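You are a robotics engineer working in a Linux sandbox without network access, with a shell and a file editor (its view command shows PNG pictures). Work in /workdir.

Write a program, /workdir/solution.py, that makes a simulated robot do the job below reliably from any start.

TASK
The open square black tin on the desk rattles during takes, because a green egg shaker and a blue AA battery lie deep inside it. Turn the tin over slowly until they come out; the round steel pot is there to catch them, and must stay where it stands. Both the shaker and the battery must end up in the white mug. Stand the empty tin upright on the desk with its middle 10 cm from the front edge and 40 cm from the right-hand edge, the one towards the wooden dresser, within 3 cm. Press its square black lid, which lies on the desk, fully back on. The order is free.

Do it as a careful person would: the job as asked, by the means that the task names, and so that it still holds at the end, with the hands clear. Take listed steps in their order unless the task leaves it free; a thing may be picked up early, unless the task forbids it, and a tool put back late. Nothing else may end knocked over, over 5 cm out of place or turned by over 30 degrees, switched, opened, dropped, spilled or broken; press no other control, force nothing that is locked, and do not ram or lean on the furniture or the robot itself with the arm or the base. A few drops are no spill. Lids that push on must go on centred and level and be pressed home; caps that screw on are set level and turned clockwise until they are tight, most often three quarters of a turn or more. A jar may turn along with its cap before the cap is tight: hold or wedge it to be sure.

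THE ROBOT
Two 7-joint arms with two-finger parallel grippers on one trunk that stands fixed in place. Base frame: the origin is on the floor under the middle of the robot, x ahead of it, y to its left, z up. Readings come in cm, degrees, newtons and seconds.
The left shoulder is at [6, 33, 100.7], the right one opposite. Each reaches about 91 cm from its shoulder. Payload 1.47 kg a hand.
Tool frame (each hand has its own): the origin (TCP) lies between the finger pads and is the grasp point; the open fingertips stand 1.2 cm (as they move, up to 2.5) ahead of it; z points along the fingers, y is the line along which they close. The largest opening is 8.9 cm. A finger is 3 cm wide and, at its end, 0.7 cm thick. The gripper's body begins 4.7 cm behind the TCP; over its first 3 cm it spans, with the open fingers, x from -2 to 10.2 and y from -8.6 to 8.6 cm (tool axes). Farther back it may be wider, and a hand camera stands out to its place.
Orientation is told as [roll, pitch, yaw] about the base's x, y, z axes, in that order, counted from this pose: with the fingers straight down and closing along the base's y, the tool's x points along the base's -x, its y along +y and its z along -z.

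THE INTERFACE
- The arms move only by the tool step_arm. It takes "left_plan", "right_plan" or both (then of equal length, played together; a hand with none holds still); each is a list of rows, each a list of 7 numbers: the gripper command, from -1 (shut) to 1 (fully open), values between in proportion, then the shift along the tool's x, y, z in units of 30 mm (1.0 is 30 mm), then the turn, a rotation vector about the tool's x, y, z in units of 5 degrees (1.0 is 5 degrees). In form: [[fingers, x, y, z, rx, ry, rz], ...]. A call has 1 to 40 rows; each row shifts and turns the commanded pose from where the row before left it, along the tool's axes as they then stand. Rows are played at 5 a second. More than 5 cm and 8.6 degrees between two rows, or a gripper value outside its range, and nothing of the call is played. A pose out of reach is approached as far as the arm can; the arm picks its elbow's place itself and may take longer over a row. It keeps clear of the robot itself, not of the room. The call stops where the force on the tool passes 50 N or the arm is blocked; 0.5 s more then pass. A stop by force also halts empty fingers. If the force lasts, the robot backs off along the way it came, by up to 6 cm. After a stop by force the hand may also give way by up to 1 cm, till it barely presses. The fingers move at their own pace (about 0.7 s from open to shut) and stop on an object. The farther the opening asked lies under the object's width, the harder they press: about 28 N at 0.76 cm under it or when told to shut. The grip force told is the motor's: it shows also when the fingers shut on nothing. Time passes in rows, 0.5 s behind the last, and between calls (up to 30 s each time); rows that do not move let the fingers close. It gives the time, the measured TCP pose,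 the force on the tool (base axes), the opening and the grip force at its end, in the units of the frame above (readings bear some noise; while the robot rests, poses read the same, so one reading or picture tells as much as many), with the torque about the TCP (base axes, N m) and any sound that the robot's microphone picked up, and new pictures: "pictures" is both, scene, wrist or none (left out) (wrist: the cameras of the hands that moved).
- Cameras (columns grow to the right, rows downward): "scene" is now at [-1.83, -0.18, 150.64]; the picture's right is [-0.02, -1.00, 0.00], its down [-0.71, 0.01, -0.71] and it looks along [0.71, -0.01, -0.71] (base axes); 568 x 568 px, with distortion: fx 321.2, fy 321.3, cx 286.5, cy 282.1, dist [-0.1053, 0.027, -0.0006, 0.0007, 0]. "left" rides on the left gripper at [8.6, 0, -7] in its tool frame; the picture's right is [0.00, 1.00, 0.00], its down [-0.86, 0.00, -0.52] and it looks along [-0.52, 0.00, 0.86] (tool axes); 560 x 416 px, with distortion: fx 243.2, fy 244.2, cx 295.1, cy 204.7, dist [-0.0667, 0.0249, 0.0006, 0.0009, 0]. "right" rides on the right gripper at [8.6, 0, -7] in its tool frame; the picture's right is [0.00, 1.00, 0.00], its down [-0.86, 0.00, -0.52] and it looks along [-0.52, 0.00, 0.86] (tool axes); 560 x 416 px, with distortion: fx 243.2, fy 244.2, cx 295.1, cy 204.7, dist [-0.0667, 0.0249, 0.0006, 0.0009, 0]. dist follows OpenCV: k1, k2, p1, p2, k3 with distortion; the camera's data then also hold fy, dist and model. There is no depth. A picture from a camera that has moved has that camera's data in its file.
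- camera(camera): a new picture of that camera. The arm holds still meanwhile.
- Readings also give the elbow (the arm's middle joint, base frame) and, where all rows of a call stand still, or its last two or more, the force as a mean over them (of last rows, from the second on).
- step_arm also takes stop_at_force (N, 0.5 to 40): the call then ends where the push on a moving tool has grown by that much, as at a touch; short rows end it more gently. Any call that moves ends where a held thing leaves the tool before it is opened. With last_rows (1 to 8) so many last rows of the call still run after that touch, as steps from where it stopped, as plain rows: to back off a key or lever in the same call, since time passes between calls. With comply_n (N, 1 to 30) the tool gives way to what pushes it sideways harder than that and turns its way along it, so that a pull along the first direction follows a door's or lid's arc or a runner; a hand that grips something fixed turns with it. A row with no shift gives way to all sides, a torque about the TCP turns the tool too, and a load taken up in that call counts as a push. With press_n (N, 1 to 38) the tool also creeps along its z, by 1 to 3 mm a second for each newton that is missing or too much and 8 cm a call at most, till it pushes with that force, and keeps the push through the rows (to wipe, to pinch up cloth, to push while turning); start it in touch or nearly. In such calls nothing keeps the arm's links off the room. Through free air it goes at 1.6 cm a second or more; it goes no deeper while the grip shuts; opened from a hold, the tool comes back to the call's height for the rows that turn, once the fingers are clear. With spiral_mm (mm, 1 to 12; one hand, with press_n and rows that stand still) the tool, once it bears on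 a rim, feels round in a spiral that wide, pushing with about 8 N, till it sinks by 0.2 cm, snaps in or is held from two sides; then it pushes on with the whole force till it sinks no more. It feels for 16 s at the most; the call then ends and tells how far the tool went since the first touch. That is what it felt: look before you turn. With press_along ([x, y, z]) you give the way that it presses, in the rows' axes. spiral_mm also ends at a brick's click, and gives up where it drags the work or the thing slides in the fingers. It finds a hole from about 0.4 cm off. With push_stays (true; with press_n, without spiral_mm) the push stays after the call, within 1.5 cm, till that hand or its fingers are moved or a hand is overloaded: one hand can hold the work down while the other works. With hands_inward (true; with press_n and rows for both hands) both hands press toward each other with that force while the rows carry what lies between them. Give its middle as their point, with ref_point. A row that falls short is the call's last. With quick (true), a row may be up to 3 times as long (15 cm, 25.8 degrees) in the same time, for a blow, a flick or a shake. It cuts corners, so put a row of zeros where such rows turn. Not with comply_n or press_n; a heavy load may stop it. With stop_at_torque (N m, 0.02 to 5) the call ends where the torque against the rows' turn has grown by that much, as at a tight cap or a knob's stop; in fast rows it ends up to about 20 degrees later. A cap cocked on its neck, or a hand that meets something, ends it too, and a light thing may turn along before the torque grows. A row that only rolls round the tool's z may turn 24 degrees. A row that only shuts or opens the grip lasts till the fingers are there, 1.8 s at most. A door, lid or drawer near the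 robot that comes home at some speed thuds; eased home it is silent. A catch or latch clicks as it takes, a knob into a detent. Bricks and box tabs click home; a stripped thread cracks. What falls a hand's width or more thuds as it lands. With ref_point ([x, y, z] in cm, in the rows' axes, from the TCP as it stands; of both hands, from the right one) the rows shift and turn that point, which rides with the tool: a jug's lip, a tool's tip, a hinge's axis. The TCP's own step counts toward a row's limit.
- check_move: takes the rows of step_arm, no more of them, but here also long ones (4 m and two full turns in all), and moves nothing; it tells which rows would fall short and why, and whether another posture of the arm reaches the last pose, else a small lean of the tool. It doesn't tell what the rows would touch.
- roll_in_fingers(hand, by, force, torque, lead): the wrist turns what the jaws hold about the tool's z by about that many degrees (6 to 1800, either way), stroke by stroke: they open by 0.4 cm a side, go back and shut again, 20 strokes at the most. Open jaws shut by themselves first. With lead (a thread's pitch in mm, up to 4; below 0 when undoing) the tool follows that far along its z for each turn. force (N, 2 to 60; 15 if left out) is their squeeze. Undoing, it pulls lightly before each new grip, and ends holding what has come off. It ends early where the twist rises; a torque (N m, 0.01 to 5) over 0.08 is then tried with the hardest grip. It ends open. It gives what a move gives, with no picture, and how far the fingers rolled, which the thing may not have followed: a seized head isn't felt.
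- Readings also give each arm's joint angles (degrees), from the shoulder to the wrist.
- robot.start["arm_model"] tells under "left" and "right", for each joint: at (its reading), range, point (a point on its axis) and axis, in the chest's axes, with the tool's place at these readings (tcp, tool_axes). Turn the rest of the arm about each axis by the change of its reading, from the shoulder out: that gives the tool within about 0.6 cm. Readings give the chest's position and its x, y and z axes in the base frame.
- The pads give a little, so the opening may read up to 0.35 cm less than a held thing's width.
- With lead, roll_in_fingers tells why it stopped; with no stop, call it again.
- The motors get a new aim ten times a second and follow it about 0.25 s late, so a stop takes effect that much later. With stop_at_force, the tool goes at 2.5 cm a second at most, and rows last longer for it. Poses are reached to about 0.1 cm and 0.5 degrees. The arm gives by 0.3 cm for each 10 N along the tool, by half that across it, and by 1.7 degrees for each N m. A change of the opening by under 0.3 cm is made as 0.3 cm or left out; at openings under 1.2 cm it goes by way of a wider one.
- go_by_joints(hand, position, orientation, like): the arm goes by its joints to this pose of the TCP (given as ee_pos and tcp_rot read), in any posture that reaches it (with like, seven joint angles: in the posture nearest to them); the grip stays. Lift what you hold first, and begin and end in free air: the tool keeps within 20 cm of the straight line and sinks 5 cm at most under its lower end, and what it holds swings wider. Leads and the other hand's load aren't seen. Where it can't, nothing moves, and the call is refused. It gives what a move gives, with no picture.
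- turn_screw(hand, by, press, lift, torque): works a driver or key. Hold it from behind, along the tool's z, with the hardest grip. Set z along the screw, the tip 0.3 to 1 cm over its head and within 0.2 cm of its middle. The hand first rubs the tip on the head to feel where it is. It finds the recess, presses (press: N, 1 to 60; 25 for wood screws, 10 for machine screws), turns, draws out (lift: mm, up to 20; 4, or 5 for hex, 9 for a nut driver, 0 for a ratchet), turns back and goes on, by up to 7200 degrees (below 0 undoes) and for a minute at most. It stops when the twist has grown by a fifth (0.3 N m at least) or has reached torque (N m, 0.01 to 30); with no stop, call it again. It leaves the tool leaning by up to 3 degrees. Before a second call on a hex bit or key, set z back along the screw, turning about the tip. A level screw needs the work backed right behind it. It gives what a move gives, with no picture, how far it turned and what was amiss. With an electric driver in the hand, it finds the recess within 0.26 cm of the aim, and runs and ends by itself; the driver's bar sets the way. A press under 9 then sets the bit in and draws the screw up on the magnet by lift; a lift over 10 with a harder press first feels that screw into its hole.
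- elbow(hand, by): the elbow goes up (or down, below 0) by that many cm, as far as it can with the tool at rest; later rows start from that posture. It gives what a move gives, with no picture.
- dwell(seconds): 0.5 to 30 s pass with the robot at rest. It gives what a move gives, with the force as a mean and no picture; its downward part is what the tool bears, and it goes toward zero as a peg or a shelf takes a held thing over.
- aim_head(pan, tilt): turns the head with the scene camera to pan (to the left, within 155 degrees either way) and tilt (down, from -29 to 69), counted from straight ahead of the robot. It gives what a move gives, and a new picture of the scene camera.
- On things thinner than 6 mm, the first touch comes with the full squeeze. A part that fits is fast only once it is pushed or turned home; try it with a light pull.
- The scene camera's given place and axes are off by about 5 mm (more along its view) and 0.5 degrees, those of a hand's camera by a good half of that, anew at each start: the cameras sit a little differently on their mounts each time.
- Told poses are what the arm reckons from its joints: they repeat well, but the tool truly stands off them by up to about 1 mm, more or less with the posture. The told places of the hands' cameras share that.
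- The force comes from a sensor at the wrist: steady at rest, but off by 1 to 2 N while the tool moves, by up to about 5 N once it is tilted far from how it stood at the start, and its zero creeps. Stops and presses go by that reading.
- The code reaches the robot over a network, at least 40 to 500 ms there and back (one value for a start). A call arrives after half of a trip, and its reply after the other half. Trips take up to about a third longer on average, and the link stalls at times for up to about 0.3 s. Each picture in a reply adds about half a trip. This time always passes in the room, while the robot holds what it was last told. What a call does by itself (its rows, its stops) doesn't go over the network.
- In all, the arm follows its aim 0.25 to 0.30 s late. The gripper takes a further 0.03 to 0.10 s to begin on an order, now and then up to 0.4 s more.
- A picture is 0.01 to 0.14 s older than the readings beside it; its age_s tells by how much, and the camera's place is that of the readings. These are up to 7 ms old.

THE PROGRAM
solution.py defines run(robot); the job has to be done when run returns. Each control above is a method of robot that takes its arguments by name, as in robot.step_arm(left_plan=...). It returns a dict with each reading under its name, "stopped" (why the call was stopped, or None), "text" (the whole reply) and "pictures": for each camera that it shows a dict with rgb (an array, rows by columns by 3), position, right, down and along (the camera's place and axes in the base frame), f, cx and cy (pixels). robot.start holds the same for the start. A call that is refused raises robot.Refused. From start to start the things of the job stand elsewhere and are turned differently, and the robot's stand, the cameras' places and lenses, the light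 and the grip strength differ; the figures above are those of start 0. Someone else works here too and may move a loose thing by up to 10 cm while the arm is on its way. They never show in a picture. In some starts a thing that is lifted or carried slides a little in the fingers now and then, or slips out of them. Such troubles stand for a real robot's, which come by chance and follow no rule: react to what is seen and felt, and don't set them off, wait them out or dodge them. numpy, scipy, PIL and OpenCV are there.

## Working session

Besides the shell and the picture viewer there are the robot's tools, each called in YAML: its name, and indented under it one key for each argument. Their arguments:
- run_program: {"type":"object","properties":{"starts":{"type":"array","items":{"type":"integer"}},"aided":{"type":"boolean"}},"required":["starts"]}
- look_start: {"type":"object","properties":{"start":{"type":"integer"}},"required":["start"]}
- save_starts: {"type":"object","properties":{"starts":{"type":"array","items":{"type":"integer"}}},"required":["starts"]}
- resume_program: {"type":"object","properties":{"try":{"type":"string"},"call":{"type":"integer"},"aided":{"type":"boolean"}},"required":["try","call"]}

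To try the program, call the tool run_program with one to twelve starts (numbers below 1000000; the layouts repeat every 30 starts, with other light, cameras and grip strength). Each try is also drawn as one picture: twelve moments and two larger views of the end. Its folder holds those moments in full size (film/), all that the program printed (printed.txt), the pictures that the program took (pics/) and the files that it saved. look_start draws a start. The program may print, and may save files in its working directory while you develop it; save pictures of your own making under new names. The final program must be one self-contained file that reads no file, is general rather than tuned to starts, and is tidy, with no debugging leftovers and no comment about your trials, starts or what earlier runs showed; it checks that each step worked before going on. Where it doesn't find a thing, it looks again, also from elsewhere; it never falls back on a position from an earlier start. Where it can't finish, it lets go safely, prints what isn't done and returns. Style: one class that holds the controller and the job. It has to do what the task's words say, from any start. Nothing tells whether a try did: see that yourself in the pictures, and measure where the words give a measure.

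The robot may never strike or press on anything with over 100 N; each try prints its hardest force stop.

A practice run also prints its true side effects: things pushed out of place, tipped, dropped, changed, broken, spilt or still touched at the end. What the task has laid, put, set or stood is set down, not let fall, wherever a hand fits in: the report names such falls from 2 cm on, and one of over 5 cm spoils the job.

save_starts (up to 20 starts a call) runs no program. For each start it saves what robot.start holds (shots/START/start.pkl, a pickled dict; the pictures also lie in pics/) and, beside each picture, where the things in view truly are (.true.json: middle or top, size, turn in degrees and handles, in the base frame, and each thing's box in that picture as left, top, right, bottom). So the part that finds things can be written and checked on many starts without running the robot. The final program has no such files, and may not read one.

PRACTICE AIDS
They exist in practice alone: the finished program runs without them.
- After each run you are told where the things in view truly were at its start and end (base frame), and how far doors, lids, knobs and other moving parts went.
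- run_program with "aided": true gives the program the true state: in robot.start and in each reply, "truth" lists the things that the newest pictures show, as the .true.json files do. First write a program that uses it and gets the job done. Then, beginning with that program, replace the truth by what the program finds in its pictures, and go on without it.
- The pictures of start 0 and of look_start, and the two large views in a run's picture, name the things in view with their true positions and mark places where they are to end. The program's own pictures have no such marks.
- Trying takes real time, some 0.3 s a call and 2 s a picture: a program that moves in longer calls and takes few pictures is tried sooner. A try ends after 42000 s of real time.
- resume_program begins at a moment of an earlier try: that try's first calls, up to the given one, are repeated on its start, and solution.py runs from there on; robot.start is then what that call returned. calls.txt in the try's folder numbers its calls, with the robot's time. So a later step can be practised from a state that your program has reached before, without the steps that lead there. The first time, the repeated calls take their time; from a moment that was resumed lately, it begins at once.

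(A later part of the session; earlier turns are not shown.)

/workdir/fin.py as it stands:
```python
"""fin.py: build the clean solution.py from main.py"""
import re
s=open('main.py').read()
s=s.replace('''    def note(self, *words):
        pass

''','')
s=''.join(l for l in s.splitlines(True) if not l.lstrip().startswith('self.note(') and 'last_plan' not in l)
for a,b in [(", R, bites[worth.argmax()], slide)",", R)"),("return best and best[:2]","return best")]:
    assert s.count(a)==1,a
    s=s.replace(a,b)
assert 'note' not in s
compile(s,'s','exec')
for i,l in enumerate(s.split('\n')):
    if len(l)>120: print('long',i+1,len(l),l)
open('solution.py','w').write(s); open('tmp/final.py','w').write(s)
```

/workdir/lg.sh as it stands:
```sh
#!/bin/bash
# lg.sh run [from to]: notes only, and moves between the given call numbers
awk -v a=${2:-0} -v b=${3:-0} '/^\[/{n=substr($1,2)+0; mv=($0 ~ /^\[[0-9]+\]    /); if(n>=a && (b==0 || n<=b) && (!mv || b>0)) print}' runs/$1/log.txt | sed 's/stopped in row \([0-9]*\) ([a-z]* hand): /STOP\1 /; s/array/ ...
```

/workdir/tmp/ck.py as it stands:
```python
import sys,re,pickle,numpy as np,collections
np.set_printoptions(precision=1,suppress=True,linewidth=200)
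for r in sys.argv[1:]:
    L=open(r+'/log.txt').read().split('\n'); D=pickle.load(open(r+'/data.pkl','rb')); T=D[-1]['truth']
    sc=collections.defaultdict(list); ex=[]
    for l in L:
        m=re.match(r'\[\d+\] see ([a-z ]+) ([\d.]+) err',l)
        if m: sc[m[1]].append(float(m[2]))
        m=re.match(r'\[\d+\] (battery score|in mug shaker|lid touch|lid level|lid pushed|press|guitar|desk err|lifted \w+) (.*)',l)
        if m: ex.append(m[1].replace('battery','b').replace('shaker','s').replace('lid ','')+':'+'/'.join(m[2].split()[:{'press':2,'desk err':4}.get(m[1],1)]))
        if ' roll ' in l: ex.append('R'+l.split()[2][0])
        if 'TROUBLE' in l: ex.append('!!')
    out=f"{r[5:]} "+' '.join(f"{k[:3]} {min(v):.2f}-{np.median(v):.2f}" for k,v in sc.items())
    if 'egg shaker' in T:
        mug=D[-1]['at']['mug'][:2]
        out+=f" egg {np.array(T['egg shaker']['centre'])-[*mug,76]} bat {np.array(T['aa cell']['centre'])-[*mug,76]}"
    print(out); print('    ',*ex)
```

run_program:
  starts: [30,31,32,33,34,37,46]
  aided: true

```text
start 30: the program ran to its end; ended at 421 s after 212 calls; force stops 0; side effects: none; picture: runs/026_start30/film.png
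truly, at the start (base frame, cm): tea tin middle [67.0, -12.0, 81.6], turned -90.0 degrees; cleaning tank middle [64.5, 6.4, 79.8], turned -73.0 degrees; mug middle [61.2, 34.9, 80.7], turned 92.0 degrees; acoustic guitar d string tuning peg middle [42.9, -40.3, 112.4], turned to 0.0 degrees (shut -720.0, open 720.0); acoustic guitar a string tuning peg middle [41.9, -39.9, 108.4], turned to 0.0 degrees (shut -720.0, open 720.0); acoustic guitar low e tuning peg middle [41.0, -39.4, 104.5], turned to 0.0 degrees (shut -720.0, open 720.0); acoustic guitar g string tuning peg middle [38.5, -50.8, 112.3], turned to -0.0 degrees (shut -720.0, open 720.0); acoustic guitar b string tuning peg middle [37.5, -50.3, 108.4], turned to -0.0 degrees (shut -720.0, open 720.0); acoustic guitar high e tuning peg middle [36.6, -49.9, 104.4], turned to -0.0 degrees (shut -720.0, open 720.0)
truly, at the end (base frame, cm): tea tin middle [66.4, -7.9, 81.6], turned -90.0 degrees; cleaning tank middle [64.5, 6.5, 79.8], turned -74.0 degrees; mug middle [61.3, 34.9, 80.7], turned 93.0 degrees; aa cell middle [61.3, 34.1, 81.4], turned -103.0 degrees; acoustic guitar low e tuning peg middle [41.0, -39.4, 104.5], turned to 0.0 degrees (shut -720.0, open 720.0); acoustic guitar a string tuning peg middle [41.9, -39.9, 108.4], turned to 0.0 degrees (shut -720.0, open 720.0); acoustic guitar d string tuning peg middle [42.9, -40.3, 112.4], turned to 0.0 degrees (shut -720.0, open 720.0); lid middle [66.4, -7.9, 86.7], turned -90.0 degrees; acoustic guitar high e tuning peg middle [36.6, -49.9, 104.4], turned to -0.0 degrees (shut -720.0, open 720.0); acoustic guitar b string tuning peg middle [37.5, -50.3, 108.4], turned to -0.0 degrees (shut -720.0, open 720.0); acoustic guitar g string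 tuning peg middle [38.5, -50.8, 112.3], turned to -0.0 degrees (shut -720.0, open 720.0); fader controller record button middle [82.2, -12.1, 79.9], slid to -0.0 (shut 0.0, open 0.2)
truly, parts that move: acoustic guitar d string tuning peg turns from -720 (shut) to 720 (open) degrees: 0 at the start, 0 to 0 on the way, 0 at the end; acoustic guitar a string tuning peg turns from -720 (shut) to 720 (open) degrees: 0 at the start, 0 to 0 on the way, 0 at the end; acoustic guitar low e tuning peg turns from -720 (shut) to 720 (open) degrees: 0 at the start, 0 to 0 on the way, 0 at the end; acoustic guitar g string tuning peg turns from -720 (shut) to 720 (open) degrees: -0 at the start, -0 to -0 on the way, -0 at the end; acoustic guitar b string tuning peg turns from -720 (shut) to 720 (open) degrees: -0 at the start, -0 to -0 on the way, -0 at the end; acoustic guitar high e tuning peg turns from -720 (shut) to 720 (open) degrees: -0 at the start, -0 to -0 on the way, -0 at the end; fader controller new button slides from 0 (shut) to 2 (open) mm: -0 at the start, -0 to -0 on the way, -0 at the end; fader controller loop button slides from 0 (shut) to 2 (open) mm: -0 at the start, -0 to -0 on the way, -0 at the end
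[46] heard: thud
Done.

start 31: the program ran to its end; ended at 345 s after 191 calls; force stops 0; side effects: none; picture: runs/026_start31/film.png
truly, at the start (base frame, cm): tea tin middle [72.0, -12.0, 81.6], turned -90.0 degrees; cleaning tank middle [72.1, 10.7, 79.8], turned 95.0 degrees; desk top top [69.5, 8.5, 76.0], turned -90.0 degrees; mug middle [67.3, 27.8, 80.7], turned 85.0 degrees; acoustic guitar d string tuning peg middle [47.9, -40.3, 112.4], turned to 0.0 degrees (shut -720.0, open 720.0); acoustic guitar a string tuning peg middle [46.9, -39.9, 108.4], turned to 0.0 degrees (shut -720.0, open 720.0); acoustic guitar low e tuning peg middle [46.0, -39.4, 104.5], turned to 0.0 degrees (shut -720.0, open 720.0); acoustic guitar g string tuning peg middle [43.5, -50.8, 112.3], turned to -0.0 degrees (shut -720.0, open 720.0); acoustic guitar b string tuning peg middle [42.5, -50.4, 108.4], turned to -0.0 degrees (shut -720.0, open 720.0); acoustic guitar high e tuning peg middle [41.6, -49.9, 104.4], turned to -0.0 degrees (shut -720.0, open 720.0)
truly, at the end (base frame, cm): tea tin middle [71.9, -7.5, 81.6], turned -90.0 degrees; cleaning tank middle [72.1, 10.7, 79.8], turned 95.0 degrees; desk top top [69.5, 8.5, 76.0], turned -90.0 degrees; egg shaker middle [66.4, 25.6, 78.6], turned -84.0 degrees; mug middle [67.3, 27.8, 80.7], turned 86.0 degrees; aa cell middle [68.6, 27.3, 78.7], turned 132.0 degrees; acoustic guitar low e tuning peg middle [46.0, -39.4, 104.5], turned to 0.0 degrees (shut -720.0, open 720.0); acoustic guitar a string tuning peg middle [46.9, -39.9, 108.4], turned to 0.0 degrees (shut -720.0, open 720.0); acoustic guitar d string tuning peg middle [47.9, -40.3, 112.4], turned to 0.0 degrees (shut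 -720.0, open 720.0); acoustic guitar high e tuning peg middle [41.6, -49.9, 104.4], turned to -0.0 degrees (shut -720.0, open 720.0); acoustic guitar b string tuning peg middle [42.5, -50.4, 108.4], turned to -0.0 degrees (shut -720.0, open 720.0); acoustic guitar g string tuning peg middle [43.5, -50.8, 112.3], turned to -0.0 degrees (shut -720.0, open 720.0); lid middle [71.9, -7.5, 86.7], turned -90.0 degrees
truly, parts that move: acoustic guitar d string tuning peg turns from -720 (shut) to 720 (open) degrees: 0 at the start, 0 to 0 on the way, 0 at the end; acoustic guitar a string tuning peg turns from -720 (shut) to 720 (open) degrees: 0 at the start, 0 to 0 on the way, 0 at the end; acoustic guitar low e tuning peg turns from -720 (shut) to 720 (open) degrees: 0 at the start, 0 to 0 on the way, 0 at the end; acoustic guitar g string tuning peg turns from -720 (shut) to 720 (open) degrees: -0 at the start, -0 to -0 on the way, -0 at the end; acoustic guitar b string tuning peg turns from -720 (shut) to 720 (open) degrees: -0 at the start, -0 to -0 on the way, -0 at the end; acoustic guitar high e tuning peg turns from -720 (shut) to 720 (open) degrees: -0 at the start, -0 to -0 on the way, -0 at the end; fader controller new button slides from 0 (shut) to 2 (open) mm: -0 at the start, -0 to -0 on the way, -0 at the end; fader controller play button slides from 0 (shut) to 2 (open) mm: -0 at the start, -0 to -0 on the way, -0 at the end
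Done.

start 32: the program ran to its end; ended at 412 s after 201 calls; force stops 0; side effects: none; picture: runs/026_start32/film.png
truly, at the start (base frame, cm): tea tin middle [67.0, -17.0, 81.6], turned -90.0 degrees; cleaning tank middle [64.1, 4.2, 79.8], turned 92.0 degrees; desk top top [64.5, 3.5, 76.0], turned -90.0 degrees; mug middle [60.8, 23.2, 80.7], turned -121.0 degrees; acoustic guitar d string tuning peg middle [42.9, -45.3, 112.4], turned to 0.0 degrees (shut -720.0, open 720.0); acoustic guitar a string tuning peg middle [41.9, -44.8, 108.4], turned to 0.0 degrees (shut -720.0, open 720.0); acoustic guitar low e tuning peg middle [41.0, -44.4, 104.5], turned to 0.0 degrees (shut -720.0, open 720.0); acoustic guitar g string tuning peg middle [38.5, -55.8, 112.3], turned to -0.0 degrees (shut -720.0, open 720.0); acoustic guitar b string tuning peg middle [37.5, -55.3, 108.4], turned to -0.0 degrees (shut -720.0, open 720.0); acoustic guitar high e tuning peg middle [36.6, -54.9, 104.4], turned to -0.0 degrees (shut -720.0, open 720.0)
truly, at the end (base frame, cm): tea tin middle [66.0, -13.1, 81.6], turned -91.0 degrees; cleaning tank middle [64.1, 4.3, 79.8], turned 92.0 degrees; mug middle [60.8, 23.3, 80.7], turned -120.0 degrees; aa cell middle [62.2, 22.2, 79.2], turned -101.0 degrees; acoustic guitar low e tuning peg middle [41.0, -44.4, 104.5], turned to 0.0 degrees (shut -720.0, open 720.0); acoustic guitar a string tuning peg middle [41.9, -44.8, 108.4], turned to 0.0 degrees (shut -720.0, open 720.0); acoustic guitar d string tuning peg middle [42.9, -45.3, 112.4], turned to 0.0 degrees (shut -720.0, open 720.0); lid middle [66.0, -13.1, 86.7], turned -91.0 degrees; acoustic guitar high e tuning peg middle [36.6,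 -54.9, 104.4], turned to -0.0 degrees (shut -720.0, open 720.0); acoustic guitar b string tuning peg middle [37.5, -55.3, 108.4], turned to -0.0 degrees (shut -720.0, open 720.0); acoustic guitar g string tuning peg middle [38.5, -55.8, 112.3], turned to -0.0 degrees (shut -720.0, open 720.0); fader controller play button middle [81.1, -13.9, 79.8], slid to -0.0 (shut 0.0, open 0.2); fader controller record button middle [82.2, -17.1, 79.9], slid to -0.0 (shut 0.0, open 0.2)
truly, parts that move: acoustic guitar d string tuning peg turns from -720 (shut) to 720 (open) degrees: 0 at the start, 0 to 0 on the way, 0 at the end; acoustic guitar a string tuning peg turns from -720 (shut) to 720 (open) degrees: 0 at the start, 0 to 0 on the way, 0 at the end; acoustic guitar low e tuning peg turns from -720 (shut) to 720 (open) degrees: 0 at the start, 0 to 0 on the way, 0 at the end; acoustic guitar g string tuning peg turns from -720 (shut) to 720 (open) degrees: -0 at the start, -0 to -0 on the way, -0 at the end; acoustic guitar b string tuning peg turns from -720 (shut) to 720 (open) degrees: -0 at the start, -0 to -0 on the way, -0 at the end; acoustic guitar high e tuning peg turns from -720 (shut) to 720 (open) degrees: -0 at the start, -0 to -0 on the way, -0 at the end; fader controller new button slides from 0 (shut) to 2 (open) mm: -0 at the start, -0 to -0 on the way, -0 at the end; fader controller loop button slides from 0 (shut) to 2 (open) mm: -0 at the start, -0 to -0 on the way, -0 at the end
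[46] heard: thud
Done.

start 33: the program ran to its end; ended at 337 s after 185 calls; force stops 0; side effects: none; picture: runs/026_start33/film.png
truly, at the start (base frame, cm): tea tin middle [72.0, -12.0, 81.6], turned -90.0 degrees; cleaning tank middle [66.8, 8.7, 79.8], turned 111.0 degrees; desk top top [69.5, 8.5, 76.0], turned -90.0 degrees; mug middle [66.7, 25.6, 80.7], turned -91.0 degrees; acoustic guitar d string tuning peg middle [47.9, -40.3, 112.4], turned to 0.0 degrees (shut -720.0, open 720.0); acoustic guitar a string tuning peg middle [46.9, -39.9, 108.4], turned to 0.0 degrees (shut -720.0, open 720.0); acoustic guitar low e tuning peg middle [46.0, -39.4, 104.5], turned to 0.0 degrees (shut -720.0, open 720.0); acoustic guitar g string tuning peg middle [43.5, -50.8, 112.3], turned to -0.0 degrees (shut -720.0, open 720.0); acoustic guitar b string tuning peg middle [42.5, -50.4, 108.4], turned to -0.0 degrees (shut -720.0, open 720.0); acoustic guitar high e tuning peg middle [41.6, -49.9, 104.4], turned to -0.0 degrees (shut -720.0, open 720.0)
truly, at the end (base frame, cm): tea tin middle [70.9, -7.7, 81.6], turned -92.0 degrees; cleaning tank middle [66.9, 8.9, 79.8], turned 111.0 degrees; desk top top [69.5, 8.5, 76.0], turned -90.0 degrees; egg shaker middle [67.1, 26.7, 79.4], turned -31.0 degrees; mug middle [66.7, 25.6, 80.7], turned -90.0 degrees; aa cell middle [65.7, 29.8, 79.2], turned 103.0 degrees; acoustic guitar low e tuning peg middle [46.0, -39.4, 104.5], turned to 0.0 degrees (shut -720.0, open 720.0); acoustic guitar a string tuning peg middle [46.9, -39.9, 108.4], turned to 0.0 degrees (shut -720.0, open 720.0); acoustic guitar d string tuning peg middle [47.9, -40.3, 112.4], turned to 0.0 degrees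 (shut -720.0, open 720.0); acoustic guitar high e tuning peg middle [41.6, -49.9, 104.4], turned to -0.0 degrees (shut -720.0, open 720.0); acoustic guitar b string tuning peg middle [42.5, -50.4, 108.4], turned to -0.0 degrees (shut -720.0, open 720.0); acoustic guitar g string tuning peg middle [43.5, -50.8, 112.3], turned to -0.0 degrees (shut -720.0, open 720.0); lid middle [70.9, -7.7, 86.7], turned -91.0 degrees
truly, parts that move: acoustic guitar d string tuning peg turns from -720 (shut) to 720 (open) degrees: 0 at the start, 0 to 0 on the way, 0 at the end; acoustic guitar a string tuning peg turns from -720 (shut) to 720 (open) degrees: 0 at the start, 0 to 0 on the way, 0 at the end; acoustic guitar low e tuning peg turns from -720 (shut) to 720 (open) degrees: 0 at the start, 0 to 0 on the way, 0 at the end; acoustic guitar g string tuning peg turns from -720 (shut) to 720 (open) degrees: -0 at the start, -0 to -0 on the way, -0 at the end; acoustic guitar b string tuning peg turns from -720 (shut) to 720 (open) degrees: -0 at the start, -0 to -0 on the way, -0 at the end; acoustic guitar high e tuning peg turns from -720 (shut) to 720 (open) degrees: -0 at the start, -0 to -0 on the way, -0 at the end; fader controller play button slides from 0 (shut) to 2 (open) mm: -0 at the start, -0 to -0 on the way, -0 at the end; fader controller record button slides from 0 (shut) to 2 (open) mm: -0 at the start, -0 to -0 on the way, -0 at the end
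[46] heard: thud
Done.

start 34: the program ran to its end; ended at 451 s after 240 calls; force stops 0; side effects: none; picture: runs/026_start34/film.png
truly, at the start (base frame, cm): tea tin middle [67.0, -7.0, 81.6], turned -90.0 degrees; cleaning tank middle [63.7, 12.2, 79.8], turned -106.0 degrees; desk top top [64.5, 13.5, 76.0], turned -90.0 degrees; mug middle [61.2, 40.7, 80.7], turned -69.0 degrees; acoustic guitar d string tuning peg middle [42.9, -35.3, 112.4], turned to 0.0 degrees (shut -720.0, open 720.0); acoustic guitar a string tuning peg middle [41.9, -34.9, 108.4], turned to 0.0 degrees (shut -720.0, open 720.0); acoustic guitar low e tuning peg middle [41.0, -34.4, 104.5], turned to 0.0 degrees (shut -720.0, open 720.0); acoustic guitar g string tuning peg middle [38.5, -45.8, 112.3], turned to -0.0 degrees (shut -720.0, open 720.0); acoustic guitar b string tuning peg middle [37.5, -45.3, 108.4], turned to -0.0 degrees (shut -720.0, open 720.0); acoustic guitar high e tuning peg middle [36.6, -44.9, 104.4], turned to -0.0 degrees (shut -720.0, open 720.0)
truly, at the end (base frame, cm): tea tin middle [66.2, -3.0, 81.6], turned -90.0 degrees; cleaning tank middle [63.7, 12.3, 79.8], turned -106.0 degrees; desk top top [64.5, 13.5, 76.0], turned -90.0 degrees; egg shaker middle [59.5, 42.5, 78.6], turned 14.0 degrees; mug middle [61.2, 40.7, 80.7], turned -69.0 degrees; aa cell middle [61.3, 40.5, 78.9], turned 25.0 degrees; acoustic guitar low e tuning peg middle [41.0, -34.4, 104.5], turned to 0.0 degrees (shut -720.0, open 720.0); acoustic guitar a string tuning peg middle [41.9, -34.9, 108.4], turned to 0.0 degrees (shut -720.0, open 720.0); acoustic guitar d string tuning peg middle [42.9, -35.3, 112.4], turned to 0.0 degrees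 (shut -720.0, open 720.0); lid middle [66.2, -3.0, 86.7], turned -90.0 degrees; acoustic guitar high e tuning peg middle [36.6, -44.9, 104.4], turned to -0.0 degrees (shut -720.0, open 720.0); acoustic guitar b string tuning peg middle [37.5, -45.3, 108.4], turned to -0.0 degrees (shut -720.0, open 720.0); acoustic guitar g string tuning peg middle [38.5, -45.8, 112.3], turned to -0.0 degrees (shut -720.0, open 720.0)
truly, parts that move: acoustic guitar d string tuning peg turns from -720 (shut) to 720 (open) degrees: 0 at the start, 0 to 0 on the way, 0 at the end; acoustic guitar a string tuning peg turns from -720 (shut) to 720 (open) degrees: 0 at the start, 0 to 0 on the way, 0 at the end; acoustic guitar low e tuning peg turns from -720 (shut) to 720 (open) degrees: 0 at the start, 0 to 0 on the way, 0 at the end; acoustic guitar g string tuning peg turns from -720 (shut) to 720 (open) degrees: -0 at the start, -0 to -0 on the way, -0 at the end; acoustic guitar b string tuning peg turns from -720 (shut) to 720 (open) degrees: -0 at the start, -0 to -0 on the way, -0 at the end; acoustic guitar high e tuning peg turns from -720 (shut) to 720 (open) degrees: -0 at the start, -0 to -0 on the way, -0 at the end; fader controller new button slides from 0 (shut) to 2 (open) mm: -0 at the start, -0 to -0 on the way, -0 at the end; keys fader slides from 0 (shut) to 100 (open) mm: 50 at the start, 50 to 50 on the way, 50 at the end
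Done.

start 37: the program ran to its end; ended at 390 s after 219 calls; force stops 0; side effects: none; picture: runs/026_start37/film.png
truly, at the start (base frame, cm): tea tin middle [72.0, -7.0, 81.6], turned -90.0 degrees; cleaning tank middle [69.1, 13.0, 79.8], turned 23.0 degrees; mug middle [66.2, 29.7, 80.7], turned 105.0 degrees; acoustic guitar d string tuning peg middle [47.9, -35.3, 112.4], turned to 0.0 degrees (shut -720.0, open 720.0); acoustic guitar a string tuning peg middle [46.9, -34.9, 108.4], turned to 0.0 degrees (shut -720.0, open 720.0); acoustic guitar low e tuning peg middle [46.0, -34.4, 104.5], turned to 0.0 degrees (shut -720.0, open 720.0); acoustic guitar g string tuning peg middle [43.5, -45.8, 112.3], turned to -0.0 degrees (shut -720.0, open 720.0); acoustic guitar b string tuning peg middle [42.5, -45.4, 108.4], turned to -0.0 degrees (shut -720.0, open 720.0); acoustic guitar high e tuning peg middle [41.6, -44.9, 104.4], turned to -0.0 degrees (shut -720.0, open 720.0)
truly, at the end (base frame, cm): tea tin middle [71.4, -2.6, 81.6], turned -90.0 degrees; cleaning tank middle [69.1, 13.1, 79.8], turned 23.0 degrees; egg shaker middle [67.2, 28.2, 78.8], turned 42.0 degrees; mug middle [66.2, 29.8, 80.7], turned 104.0 degrees; aa cell middle [64.3, 27.6, 79.2], turned -92.0 degrees; acoustic guitar low e tuning peg middle [46.0, -34.4, 104.5], turned to 0.0 degrees (shut -720.0, open 720.0); acoustic guitar a string tuning peg middle [46.9, -34.9, 108.4], turned to 0.0 degrees (shut -720.0, open 720.0); acoustic guitar d string tuning peg middle [47.9, -35.3, 112.4], turned to 0.0 degrees (shut -720.0, open 720.0); acoustic guitar high e tuning peg middle [41.6, -44.9, 104.4], turned to -0.0 degrees (shut -720.0,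 open 720.0); acoustic guitar b string tuning peg middle [42.5, -45.4, 108.4], turned to -0.0 degrees (shut -720.0, open 720.0); acoustic guitar g string tuning peg middle [43.5, -45.8, 112.3], turned to -0.0 degrees (shut -720.0, open 720.0); lid middle [71.4, -2.6, 86.7], turned -90.0 degrees
truly, parts that move: acoustic guitar d string tuning peg turns from -720 (shut) to 720 (open) degrees: 0 at the start, 0 to 0 on the way, 0 at the end; acoustic guitar a string tuning peg turns from -720 (shut) to 720 (open) degrees: 0 at the start, 0 to 0 on the way, 0 at the end; acoustic guitar low e tuning peg turns from -720 (shut) to 720 (open) degrees: 0 at the start, 0 to 0 on the way, 0 at the end; acoustic guitar g string tuning peg turns from -720 (shut) to 720 (open) degrees: -0 at the start, -0 to -0 on the way, -0 at the end; acoustic guitar b string tuning peg turns from -720 (shut) to 720 (open) degrees: -0 at the start, -0 to -0 on the way, -0 at the end; acoustic guitar high e tuning peg turns from -720 (shut) to 720 (open) degrees: -0 at the start, -0 to -0 on the way, -0 at the end; fader controller new button slides from 0 (shut) to 2 (open) mm: -0 at the start, -0 to -0 on the way, -0 at the end; fader controller play button slides from 0 (shut) to 2 (open) mm: -0 at the start, -0 to -0 on the way, -0 at the end
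[41] STOP stopped in row 8 (right hand): the held thing left the tool; the commanded pose is now the measured one
Trouble: the right hand was stopped: stopped in row 8 (right hand): the held thing left the tool; the commanded pose is now the measured one.
[76] heard: thud
Done.

start 46: the program ran to its end; ended at 350 s after 187 calls; force stops 0; side effects: none; picture: runs/026_start46/film.png
truly, at the start (base frame, cm): tea tin middle [67.0, -17.0, 81.6], turned -90.0 degrees; cleaning tank middle [63.9, 1.2, 79.8], turned -158.0 degrees; mug middle [61.9, 36.6, 80.7], turned 94.0 degrees; acoustic guitar d string tuning peg middle [42.9, -45.3, 112.4], turned to 0.0 degrees (shut -720.0, open 720.0); acoustic guitar a string tuning peg middle [41.9, -44.9, 108.4], turned to 0.0 degrees (shut -720.0, open 720.0); acoustic guitar low e tuning peg middle [41.0, -44.4, 104.5], turned to 0.0 degrees (shut -720.0, open 720.0); acoustic guitar g string tuning peg middle [38.5, -55.8, 112.3], turned to -0.0 degrees (shut -720.0, open 720.0); acoustic guitar b string tuning peg middle [37.5, -55.3, 108.4], turned to -0.0 degrees (shut -720.0, open 720.0); acoustic guitar high e tuning peg middle [36.6, -54.9, 104.4], turned to -0.0 degrees (shut -720.0, open 720.0)
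truly, at the end (base frame, cm): tea tin middle [66.6, -13.1, 81.6], turned -91.0 degrees; cleaning tank middle [63.9, 1.2, 79.8], turned -158.0 degrees; mug middle [61.9, 36.6, 80.7], turned 94.0 degrees; aa cell middle [62.8, 34.4, 81.3], turned 145.0 degrees; acoustic guitar low e tuning peg middle [41.0, -44.4, 104.5], turned to 0.0 degrees (shut -720.0, open 720.0); acoustic guitar a string tuning peg middle [41.9, -44.9, 108.4], turned to 0.0 degrees (shut -720.0, open 720.0); acoustic guitar d string tuning peg middle [42.9, -45.3, 112.4], turned to 0.0 degrees (shut -720.0, open 720.0); lid middle [66.6, -13.1, 86.7], turned -90.0 degrees; acoustic guitar high e tuning peg middle [36.6, -54.9, 104.4], turned to -0.0 degrees (shut -720.0, open 720.0); acoustic guitar b string tuning peg middle [37.5, -55.3, 108.4], turned to -0.0 degrees (shut -720.0, open 720.0); acoustic guitar g string tuning peg middle [38.5, -55.8, 112.3], turned to -0.0 degrees (shut -720.0, open 720.0); fader controller play button middle [81.1, -14.0, 79.8], slid to -0.0 (shut 0.0, open 0.2); fader controller record button middle [82.2, -17.1, 79.9], slid to -0.0 (shut 0.0, open 0.2)
truly, parts that move: acoustic guitar d string tuning peg turns from -720 (shut) to 720 (open) degrees: 0 at the start, 0 to 0 on the way, 0 at the end; acoustic guitar a string tuning peg turns from -720 (shut) to 720 (open) degrees: 0 at the start, 0 to 0 on the way, 0 at the end; acoustic guitar low e tuning peg turns from -720 (shut) to 720 (open) degrees: 0 at the start, 0 to 0 on the way, 0 at the end; acoustic guitar g string tuning peg turns from -720 (shut) to 720 (open) degrees: -0 at the start, -0 to -0 on the way, -0 at the end; acoustic guitar b string tuning peg turns from -720 (shut) to 720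 (open) degrees: -0 at the start, -0 to -0 on the way, -0 at the end; acoustic guitar high e tuning peg turns from -720 (shut) to 720 (open) degrees: -0 at the start, -0 to -0 on the way, -0 at the end; fader controller new button slides from 0 (shut) to 2 (open) mm: -0 at the start, -0 to -0 on the way, -0 at the end; fader controller loop button slides from 0 (shut) to 2 (open) mm: -0 at the start, -0 to -0 on the way, -0 at the end
[47] heard: thud
Done.
```

```bash
cd /workdir; python tmp/ck.py runs/026*; W=200 ./lg.sh 026_start37 34 80
```

```text
026_start30 pot 0.67-0.80 mug 0.41-0.83 tin 0.71-0.74 lid 0.58-0.59 clo 0.41-0.45 egg [ 0.5 -0.6  2.6] bat [-0.   1.   5.4]
     desk err:0.55/0.75/0.21/0.21 Rs lifted s:4.29 in mug s:14.8 b score:0.62 lifted b:1.95 b score:0.62 Rb b score:0.62 lifted b:1.41 touch:0.0 level:-0.76 pushed:-1.4 press:25/True guitar:(23.7,
026_start31 pot 0.64-0.83 mug 0.47-0.81 tin 0.69-0.75 lid 0.56-0.57 clo 0.45-0.54 egg [-0.8 -0.6  2.6] bat [1.4 1.1 2.7]
     desk err:0.8/1.0/0.22/0.22 Rs lifted s:4.32 in mug s:12.9 b score:0.68 lifted b:1.4 touch:-0.05 level:-0.79 pushed:-1.36 press:25/True guitar:(23.1,
026_start32 pot 0.68-0.85 mug 0.47-0.88 tin 0.72-0.78 lid 0.66-0.67 clo 0.46-0.58 egg [-0.3  0.5  2.6] bat [ 0.6 -2.8  3.2]
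     desk err:0.55/0.5/0.21/0.22 Rs lifted s:4.37 in mug s:12.05 b score:0.69 Rb b score:0.68 lifted b:1.39 touch:-0.05 level:-0.79 pushed:-1.34 press:25/True guitar:(24.4,
026_start33 pot 0.73-0.85 mug 0.41-0.82 tin 0.70-0.73 lid 0.60-0.61 clo 0.41-0.47 egg [ 0.5 -0.8  3.4] bat [-0.9  2.3  3.2]
     desk err:0.3/0.75/0.24/0.24 lifted s:4.32 in mug s:8.47 b score:0.6 Rb b score:0.68 lifted b:1.36 touch:-0.03 level:-0.71 pushed:-1.38 press:25/True guitar:(23.6,
026_start34 pot 0.73-0.86 mug 0.49-0.89 tin 0.55-0.69 lid 0.54-0.60 clo 0.41-0.44 egg [-1.1 -0.1  2.6] bat [ 0.7 -2.1  2.9]
     desk err:0.55/0.5/0.21/0.21 lifted s:5.0 lifted s:5.0 Rs lifted s:5.0 Rs lifted s:4.28 in mug s:12.3 b score:0.63 lifted b:1.41 touch:-0.05 level:-0.69 pushed:-1.36 press:25/True guitar:(21.1,
026_start37 pot 0.68-0.84 mug 0.44-0.84 tin 0.73-0.77 lid 0.56-0.60 clo 0.43-0.45 egg [ 0.5 -0.1  2.8] bat [-2.4 -0.7  3.2]
     desk err:0.55/0.75/0.22/0.24 !! Rs lifted s:4.24 in mug s:15.64 b score:0.54 lifted b:1.4 touch:-0.02 level:-0.83 pushed:-1.39 press:25/True guitar:(20.7,
026_start46 pot 0.69-0.82 mug 0.50-0.84 tin 0.70-0.76 lid 0.61-0.62 clo 0.44-0.58 egg [-0.6  0.2  2.6] bat [ 1.  -0.4  5.3]
     desk err:0.8/0.5/0.19/0.21 lifted s:4.25 in mug s:11.16 b score:0.64 Rb b score:0.67 lifted b:1.37 touch:-0.05 level:-0.79 pushed:-1.37 press:25/True guitar:(24.9,
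[34] step r [ 53.94 -12.07 99.94] [ 0. 15. -180.] g 8.88 F [ 0. -0.3 0. ] q [ 68 -1 -42 116 -9 51 31] el [ 11 -31 130] 
[35] go_b r [ 53.99 -11.99 100. ] [ -0. 78. 180.] g 8.88 F [-0.2 -0.6 0.1] q [ 10 -9 23 144 -128 41 148] el [ 6 -31 130] 
[36] step r [ 54.01 -12.02 100.01] [ -0. 78. -180.] g 8.88 F [-0.1 -0.7 0.3] q [ 10 -9 23 144 -130 42 150] el [ 6 -31 130] 
[37] step r [64.13 -6.98 84.91] [ 0. 78. -180.] g 8.88 F [-0.1 -0.8 -0.1] q [ 13 32 22 122 -142 62 154] el [ 25 -27 123] 
[38] see tin 0.74 err [ 0.23 -0.07 0.05]
[39] step r [71.24 -7.07 83.54] [ 0. 78. -180.] g 8.88 F [-0.2 -0.5 0.4] q [ 12 42 19 107 -146 56 151] el [ 28 -27 119] 
[40] step r [71.27 -7.07 83.57] [ 0. 78. -180.] g 7.36 F [-0.5 -1. 0.1] q [ 11 42 19 107 -146 56 150] el [ 28 -27 119] 
[41] step r [71.1 -6.94 91.58] [ 0. 78. -180.] g 3.92 F [-0.1 -0.3 0.5] q [ 10 32 21 109 -140 49 145] el [ 25 -28 123] STOP8 the held thing left the tool; the commanded pose is now the measured one
[41] STOP STOP8 the held thing left the tool; the commanded pose is now the measured one
[42] step r [71.24 -7.05 91.49] [ 0. 78. -180.] g 0.0 F [-0.3 -0.6 0.3] q [ 10 32 21 109 -140 49 145] el [ 25 -28 123] 
[43] held tin (([-9.41, -0.05, 3.29]), 0, 0)
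[44] step r [71.22 -7.06 91.45] [ 0. 78. -180.] g 8.88 F [-0.1 -0.5 0.3] q [ 10 32 21 109 -140 49 145] el [ 25 -28 123] 
[45] step r [ 53.95 -11.98 99.99] [ 0. 78. -180.] g 8.88 F [ 0. -0.5 0.1] q [ 9 -9 24 144 -129 41 149] el [ 6 -31 130] 
[46] go_b r [ 53.97 -12.04 99.99] [ 0. 15. 180.] g 8.88 F [ 0.1 -0.4 -0.2] q [ 52 0 -26 116 -9 51 31] el [ 11 -31 130] 
[47] step r [ 53.96 -11.91 99.99] [ 0. 15. 180.] g 8.88 F [ 0. -0.2 -0.1] q [ 52 0 -26 116 -9 51 31] el [ 11 -31 130] 
[47] TROUBLE the right hand was stopped: STOP8 the held thing left the tool; the commanded pose is now the measured one
[48] step l [ 65.29 37.13 104.13] [ 0. 0. -90.] g 8.88 F [0. 0.3 0.5] q [ 16 26 -28 73 12 84 79] el [ 23 31 125] 
[49] step l [ 65.29 37.13 104.13] [ 0. 0. -90.] g 8.88 F [0. 0.2 0.5] q [ 16 26 -28 73 12 84 79] el [ 23 31 125] 
[50] step l [ 46. 40.03 104.04] [ 0. -0. 180.] g 8.88 F [0.1 0. 0.1] q [ 17 -15 -24 119 -6 75 -4] el [ 4 36 130] 
[51] step r [ 54.04 -11.94 99.99] [ 0. 15. 180.] g 8.88 F [-0.1 -0.3 0. ] q [ 52 0 -26 116 -9 51 31] el [ 11 -31 130] 
[52] step r [ 54.04 -11.94 99.99] [ 0. 15. 180.] g 8.88 F [-0.1 -0.1 -0.2] q [ 52 0 -26 116 -9 51 31] el [ 11 -31 130] 
[53] step r [ 45.99 -14.78 103.96] [ 0. 0. -180.] g 8.88 F [-0.1 0.1 -0.3] q [ 51 -8 -25 113 -4 74 28] el [ 8 -34 130] 
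[54] step l [65.29 13.14 94.72] [ 0. 0. -180.] g 8.88 F [0.2 0. 0.6] q [ 28 32 -14 76 8 72 14] el [ 24 25 123] 
[55] see pot 0.84 err [0.02 0.03 0. ]
[56] step l [ 65.05 37. 104.02] [ 0. 0. -90.] g 8.88 F [0. 0.2 0. ] q [ 19 27 -32 74 14 84 78] el [ 23 30 125] 
[57] step r [67.61 -7.1 95.15] [ -2. 3. -180.] g 8.88 F [ 0. 0.1 -0.1] q [ 38 42 -25 64 18 75 14] el [ 26 -21 119] 
[58] elbo r [67.58 -7.09 95.14] [ -2. 3. -180.] g 8.88 F [ 0.1 -0.2 0.1] q [ 51 50 -53 62 39 81 5] el [ 25 -17 117] 
[59] step r [67.57 -7.17 95.15] [ -1. 3. 180.] g 8.88 F [ 0.1 0. -0.1] q [ 51 50 -53 62 39 81 6] el [ 25 -17 117] 
[60] see tin 0.78 err [-0.03 0.03 0. ]
[61] step r [ 54.06 -12.09 99.88] [ 0. 15. -180.] g 8.88 F [ 0.1 0.1 -0.1] q [112 21 -94 116 20 53 10] el [ 7 -22 128] 
[62] go_b r [ 53.96 -12.02 100.06] [ -0. 15. 180.] g 8.88 F [-0.1 -0.3 0. ] q [ 71 -1 -45 116 -9 51 31] el [ 11 -31 130] 
[63] step r [ 54.05 -12.01 99.9 ] [ 0. 15. -180.] g 8.88 F [-0.2 -0.3 0.1] q [ 71 -1 -45 117 -9 50 31] el [ 11 -31 130] 
[64] go_b r [ 54. -11.99 99.93] [ -0. 78. 180.] g 8.88 F [ 0. -0.4 0.3] q [ 10 -9 24 144 -129 41 149] el [ 6 -31 130] 
[65] step r [ 54.02 -12.03 100.1 ] [ -0. 78. 180.] g 8.88 F [ 0.1 -0.6 0.1] q [ 10 -9 23 144 -129 41 149] el [ 6 -31 130] 
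[66] step r [64.73 -6.98 85.03] [ -0. 78. 180.] g 8.88 F [-0.3 -0.9 0.6] q [ 12 33 22 121 -142 62 153] el [ 25 -27 123] 
[67] see tin 0.74 err [ 0.19 -0.07 0.24]
[68] step r [71.64 -7.01 83.38] [ 2. 78. -178.] g 8.88 F [-0.2 -0.6 0.4] q [ 11 43 20 106 -146 55 150] el [ 29 -27 119] 
[69] step r [71.63 -7. 83.42] [ 2. 78. -178.] g 7.36 F [-0.1 -0.8 0.4] q [ 11 43 20 106 -146 55 150] el [ 29 -27 119] 
[70] step r [71.64 -7.03 91.48] [ 0. 78. 180.] g 7.36 F [ 0. -0.6 -2.4] q [ 9 32 21 108 -140 49 145] el [ 25 -28 123] 
[71] held tin (([-1.56, -0.03, 1.21]), 1, 0)
[72] step r [67.59 4.88 90.93] [ 83. 30. -104.] g 7.36 F [ 0.3 -0.3 -2. ] q [ 32 43 17 95 -120 70 77] el [ 25 -19 119] 
[73] held tin (([-1.49, 0.03, 1.14]), 59, 0)
[74] see pot 0.68 err [-0.19 -0.58 0. ]
[75] step r [67.67 8.11 90.42] [ 94. -16. -102.] g 7.36 F [ 0.1 -0.8 -2.3] q [ 42 52 10 86 -120 78 34] el [ 25 -15 115] 
[76] step r [67.58 9.31 90.76] [ 97. -29. -104.] g 7.36 F [ 0. -1. -1.9] q [ 44 53 7 84 -121 78 21] el [ 24 -14 114] heard: thud
[76] heard: thud
[77] step r [67.61 10.65 92.45] [ 102. -44. -106.] g 7.36 F [ 0. -0.7 -1.7] q [ 47 53 5 84 -122 77 7] el [ 24 -13 114] 
[78] held tin (([-2.26, 0. , 1.28]), 135, 0)
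[79] step r [71.69 -6.95 91.48] [ 2. 78. -179.] g 7.36 F [ 0.1 -0.6 -2. ] q [ 12 32 18 107 -139 48 145] el [ 25 -27 123] 
[80] held tin (([-2.15, -0.07, 1.29]), 1, 0)
```

View /workdir/runs/026_start37/film.png

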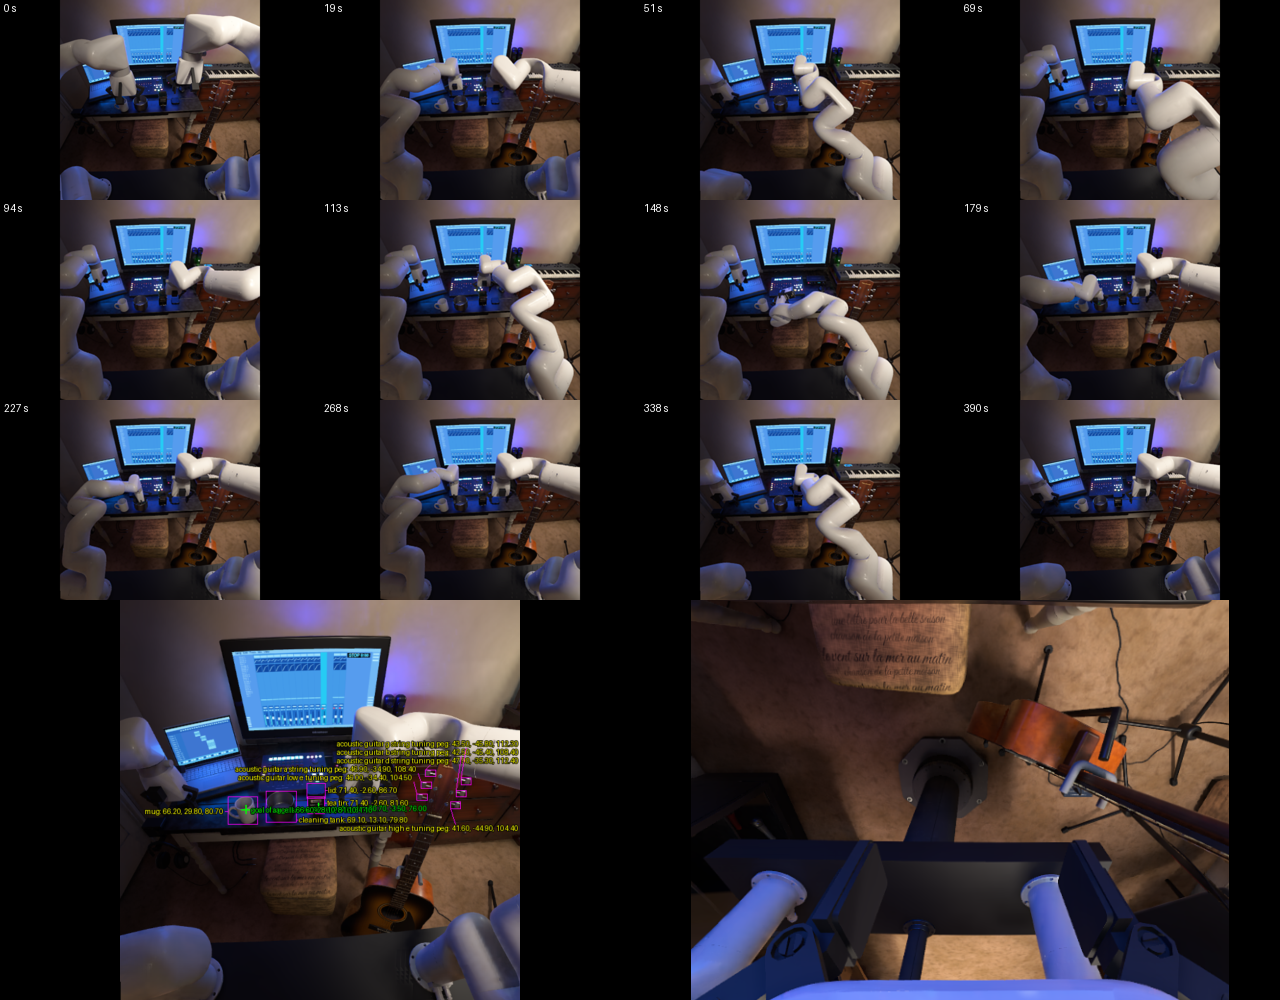

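```bash
cd /workdir; W=200 ./lg.sh 026_start34 | sed -n 18,75p; python fin.py; wc solution.py
```

```text
[48] held tin (([-1.58, -0. , 1.24]), 60, 0)
[49] see pot 0.73 err [-0.24 -0.88 0. ]
[53] held tin (([-1.64, -0. , 1.27]), 135, 0)
[55] held tin (([-1.62, -0.04, 1.2 ]), 0, 0)
[67] see pot 0.86 err [0.03 0.19 0. ]
[67] see pot 0.87 err [0.04 0.07 0. ]
[67] see pot 0.86 err [-0.04 0.08 0. ]
[67] see pot 0.86 err [0.03 0.19 0. ]
[67] item shaker (([-0.15, 0.49, 0.2 ]), -78) true [-1.3 2.7 32. ] 78.3 114 pot err [0.01 0.11]
[67] plan shaker [-1.45 3.08 78.5 ] (([ -4., 12., -79.]), 0.3, 1)
[70] short shaker [-0.64 0.19 3.22]
[71] lifted shaker 5.0
[79] see pot 0.85 err [0.05 0.18 0. ]
[79] see pot 0.86 err [0.03 0.09 0. ]
[79] see pot 0.86 err [-0.05 0.06 0. ]
[79] see pot 0.85 err [0.05 0.18 0. ]
[79] item shaker (([-0.13, 0.49, 0.2 ]), -77) true [-1.3 2.7 32. ] 78.3 115 pot err [0.01 0.11]
[79] plan shaker [-1.44 3.08 78.5 ] (([ -2., -12., 122.]), 0.3, -1)
[82] short shaker [0.7 0.07 3.17]
[83] lifted shaker 5.0
[91] see pot 0.85 err [0.04 0.17 0. ]
[91] see pot 0.86 err [0.03 0.1 0. ]
[91] see pot 0.87 err [-0.06 0.05 0. ]
[91] see pot 0.85 err [0.04 0.17 0. ]
[91] item shaker (([-0.13, 0.49, 0.2 ]), -77) true [-1.3 2.7 32. ] 78.3 115 pot err [0. 0.11]
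[91] plan shaker [-1.43 3.08 78.5 ] None
[91] roll shaker [-1.43 3.08 78.5 ] [ 1.42 -0.5 0. ]
[95] touch [-0.02 -0.01 0. ]
[105] see pot 0.85 err [0.02 0.18 0. ]
[105] see pot 0.87 err [0.04 0.07 0. ]
[105] see pot 0.86 err [-0.07 0.07 0. ]
[105] see pot 0.85 err [0.02 0.18 0. ]
[105] item shaker (([-0.2 , 0.41, 0.2 ]), -91) true [-0.7 2.3 33. ] 78.3 115 pot err [-0. 0.1]
[105] plan shaker [-0.9 2.61 78.5 ] (([ 0., 6., -73.]), 0.3, 1)
[108] short shaker [-0.37 -0.07 3.07]
[109] lifted shaker 5.0
[117] see pot 0.84 err [0.05 0.19 0. ]
[117] see pot 0.87 err [0.03 0.1 0. ]
[117] see pot 0.86 err [-0.08 0.05 0. ]
[117] see pot 0.84 err [0.05 0.19 0. ]
[117] item shaker (([-0.21, 0.45, 0.2 ]), -90) true [-0.7 2.3 33. ] 78.3 115 pot err [-0. 0.12]
[117] plan shaker [-0.91 2.63 78.5 ] None
[117] roll shaker [-0.91 2.63 78.5 ] [ 1.54 -0.8 0. ]
[121] touch [ 0.09 0.02 -0.04]
[131] see pot 0.86 err [0.02 0.17 0. ]
[131] see pot 0.86 err [0.02 0.07 0. ]
[131] see pot 0.86 err [-0.06 0.05 0. ]
[131] see pot 0.86 err [0.02 0.17 0. ]
[131] item shaker (([-0.06, 0.23, 0.2 ]), -123) true [ 0.6 1.4 96. ] 78.3 115 pot err [-0.01 0.1 ]
[131] plan shaker [ 0.55 1.53 78.5 ] (([ -2., 0., -123.]), 0.4, 1)
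[135] short shaker [-0.09 0.07 -0.02]
[137] lifted shaker 4.28
[140] see mug 0.88 err [-0.07 -0.01 0. ]
[142] carry shaker (([0.8 , 0.05, 2.05]), 115, 0)
[143] release shaker 87.23 [ 0.91 0. 1.91 -0.19 0. 1.91] 0.7
[144] see mug 0.58 err [-0.22 -0.33 0. ]
[152] see mug 0.9 err [-0.15 0.07 0. ]
[158] in mug shaker 12.3 0.0
 1030  6513 52556 solution.py
```

```bash
cd /workdir; W=260 ./lg.sh 026_start34 68 72; W=260 ./lg.sh 026_start34 80 83; W=260 ./lg.sh 026_start34 106 109;  W=260 ./lg.sh 026_start34 132 137; grep -h "short" runs/02[036]*/log.txt | awk '{$1="";print}' | tr '\n' ';'
```

```text
[68] step l [59.51 9.69 91.35] [ 0. 20. -180.] g 5.0 F [-0.6 0.4 0. ] q [ 37 14 -12 115 -10 33 33] el [ 16 27 128] 
[69] step l [62.69 14.09 87.89] [ -4. 12. -79.] g 5.0 F [0.1 0.1 0. ] q [ 40 41 -28 77 9 76 116] el [ 25 20 120] 
[70] step l [62.73 14.11 83.73] [ -4. 12. -79.] g 5.0 F [-0.3 0.1 0.8] q [ 40 43 -27 80 10 70 116] el [ 26 20 119] STOP10 the force on the tool changed by as much as was asked; the commanded pose now lies on the row's line, as far along as the tool got
[70] short shaker [-0.64 0.19 3.22]
[71] step l [62.68 14.11 85.74] [ -4. 12. -79.] g 5.0 F [ 0. 0.2 -0.1] q [ 40 42 -27 78 9 73 116] el [ 25 20 119] 
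[71] lifted shaker 5.0
[72] step l [62.66 14.2 87.91] [ -4. 12. -79.] g 5.0 F [-0.2 0.5 0. ] q [ 40 40 -27 78 9 75 116] el [ 25 20 120] 
[80] step l [59.47 9.79 91.35] [ -0. 20. 180.] g 5.0 F [-0.5 0.4 0.2] q [ 38 14 -13 116 -10 33 33] el [ 16 27 128] 
[81] step l [62.96 14.23 87.98] [ -2. -12. 122.] g 5.0 F [0.1 0.1 0.1] q [ 25 37 -5 79 -6 73 -36] el [ 26 24 121] 
[82] step l [62.89 14.24 83.69] [ -2. -12. 122.] g 5.0 F [0. 0. 0.8] q [ 25 39 -5 82 -7 67 -34] el [ 27 24 120] STOP11 the force on the tool changed by as much as was asked; the commanded pose now lies on the row's line, as far along as the tool got
[82] short shaker [0.7 0.07 3.17]
[83] step l [62.86 14.22 85.63] [ -2. -12. 121.] g 5.0 F [-0.2 0. -0.3] q [ 25 38 -5 81 -6 70 -35] el [ 26 24 121] 
[83] lifted shaker 5.0
[106] step l [59.56 9.79 91.33] [ 0. 20. 180.] g 5.0 F [-0.7 0.3 0.1] q [ 33 14 -8 115 -11 33 34] el [ 17 27 128] 
[107] step l [63.15 13.84 88.05] [ 0. 6. -73.] g 5.0 F [-0.1 0.2 0.2] q [ 37 35 -22 85 8 66 122] el [ 24 22 122] 
[108] step l [63.21 13.93 83.57] [ 0. 6. -72.] g 5.0 F [-0.4 0.3 1.1] q [ 38 38 -23 88 10 60 121] el [ 25 21 121] STOP11 the force on the tool changed by as much as was asked; the commanded pose now lies on the row's line, as far along as the tool got
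[108] short shaker [-0.37 -0.07 3.07]
[109] step l [63.16 13.9 85.51] [ -0. 6. -73.] g 5.0 F [-0.2 0.1 -0.1] q [ 38 37 -23 86 10 63 121] el [ 24 22 121] 
[109] lifted shaker 5.0
[132] step l [59.47 9.75 91.26] [ 0. 20. 180.] g 5.0 F [-0.5 0.5 0.1] q [ 31 14 -6 116 -13 33 35] el [ 17 27 128] 
[133] step l [63.74 13.08 87.91] [ -2. -0. -123.] g 5.0 F [0. 0.1 0.6] q [ 27 34 -11 85 6 64 72] el [ 25 24 122] 
[134] step l [63.8 13.03 82.82] [ -2. 0. -123.] g 5.0 F [-0.1 0.3 0.3] q [ 28 38 -10 88 6 58 72] el [ 26 24 121] 
[135] step l [63.74 13.17 80.37] [ -2. -0. -123.] g 5.0 F [-0.2 0.1 0.2] q [ 27 39 -10 89 7 54 71] el [ 26 24 120] 
[135] short shaker [-0.09 0.07 -0.02]
[136] step l [63.74 13.17 80.41] [ -2. -0. -123.] g 4.28 F [-0.3 0.1 0.2] q [ 27 39 -10 89 7 54 71] el [ 26 24 120] 
[137] step l [63.76 13.12 82.43] [ -2. -0. -123.] g 4.28 F [ 0. 0.5 -0.5] q [ 27 38 -10 88 7 57 72] el [ 26 24 121] 
[137] lifted shaker 4.28
 short shaker [-0.03 0.05 0.02]; short battery [0.04 0.01 0.02]; short battery [-0.03 0.02 0.06]; short shaker [ 0.01 -0.01 -0.01]; short battery [-0.01 -0.08 0.01]; short shaker [-0.07 -0.01 0.04]; short battery [-0.04 -0.02 0.04]; short shaker [-0.05 -0.01 -0.02]; short battery [-0.01 0.04 0.05]; short shaker [-0.02 0.02 0.01]; short shaker [0.04 0.04 0.11]; short battery [-0.03 0.02 0.03]; short battery [ 0.01 -0.03 -0.04]; short shaker [-0.04 0.04 -0.02]; short battery [0.03 0.03 0.03]; short shaker [ 0.04 -0.02 -0.05]; short battery [-0.01 -0.01 0.11]; short shaker [ 0.04 -0.05 0.04]; short battery [-0.05 0.03 0.03]; short shaker [0.05 0.07 0.03]; short battery [ 0.04 -0. 0.05]; short shaker [-0.01 -0.05 0.22]; short battery [0.03 0.07 0.13]; short shaker [-0.06 -0.06 0.05]; short battery [-0.02 0.02 0.09]; short shaker [-0.05 0. 0.1 ]; short battery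 [-0.02 -0.02 0.03]; short shaker [ 0.03 -0.07 -0.03]; short battery [-0.1 0.19 1.17]; short battery [ 0.02 -0.03 0.06]; short shaker [-0.04 -0.05 -0.03]; short battery [-0. -0.01 0.02]; short shaker [-0.02 -0.07 0.24]; short battery [ 0.04 -0.07 0.08]; short shaker [ 0.01 -0.04 0.13]; short battery [ 0.03 -0.01 -0.1 ]; short shaker [-0.64 0.19 3.22]; short shaker [0.7 0.07 3.17]; short shaker [-0.37 -0.07 3.07]; short shaker [-0.09 0.07 -0.02]; short battery [ 0.01 -0.01 -0.03]; short shaker [ 0.01 -0.05 0.04]; short battery [ 0.01 -0.01 0.03]; short shaker [-0.01 0.02 -0.04]; short battery [ 0.02 -0.02 0.07];
```

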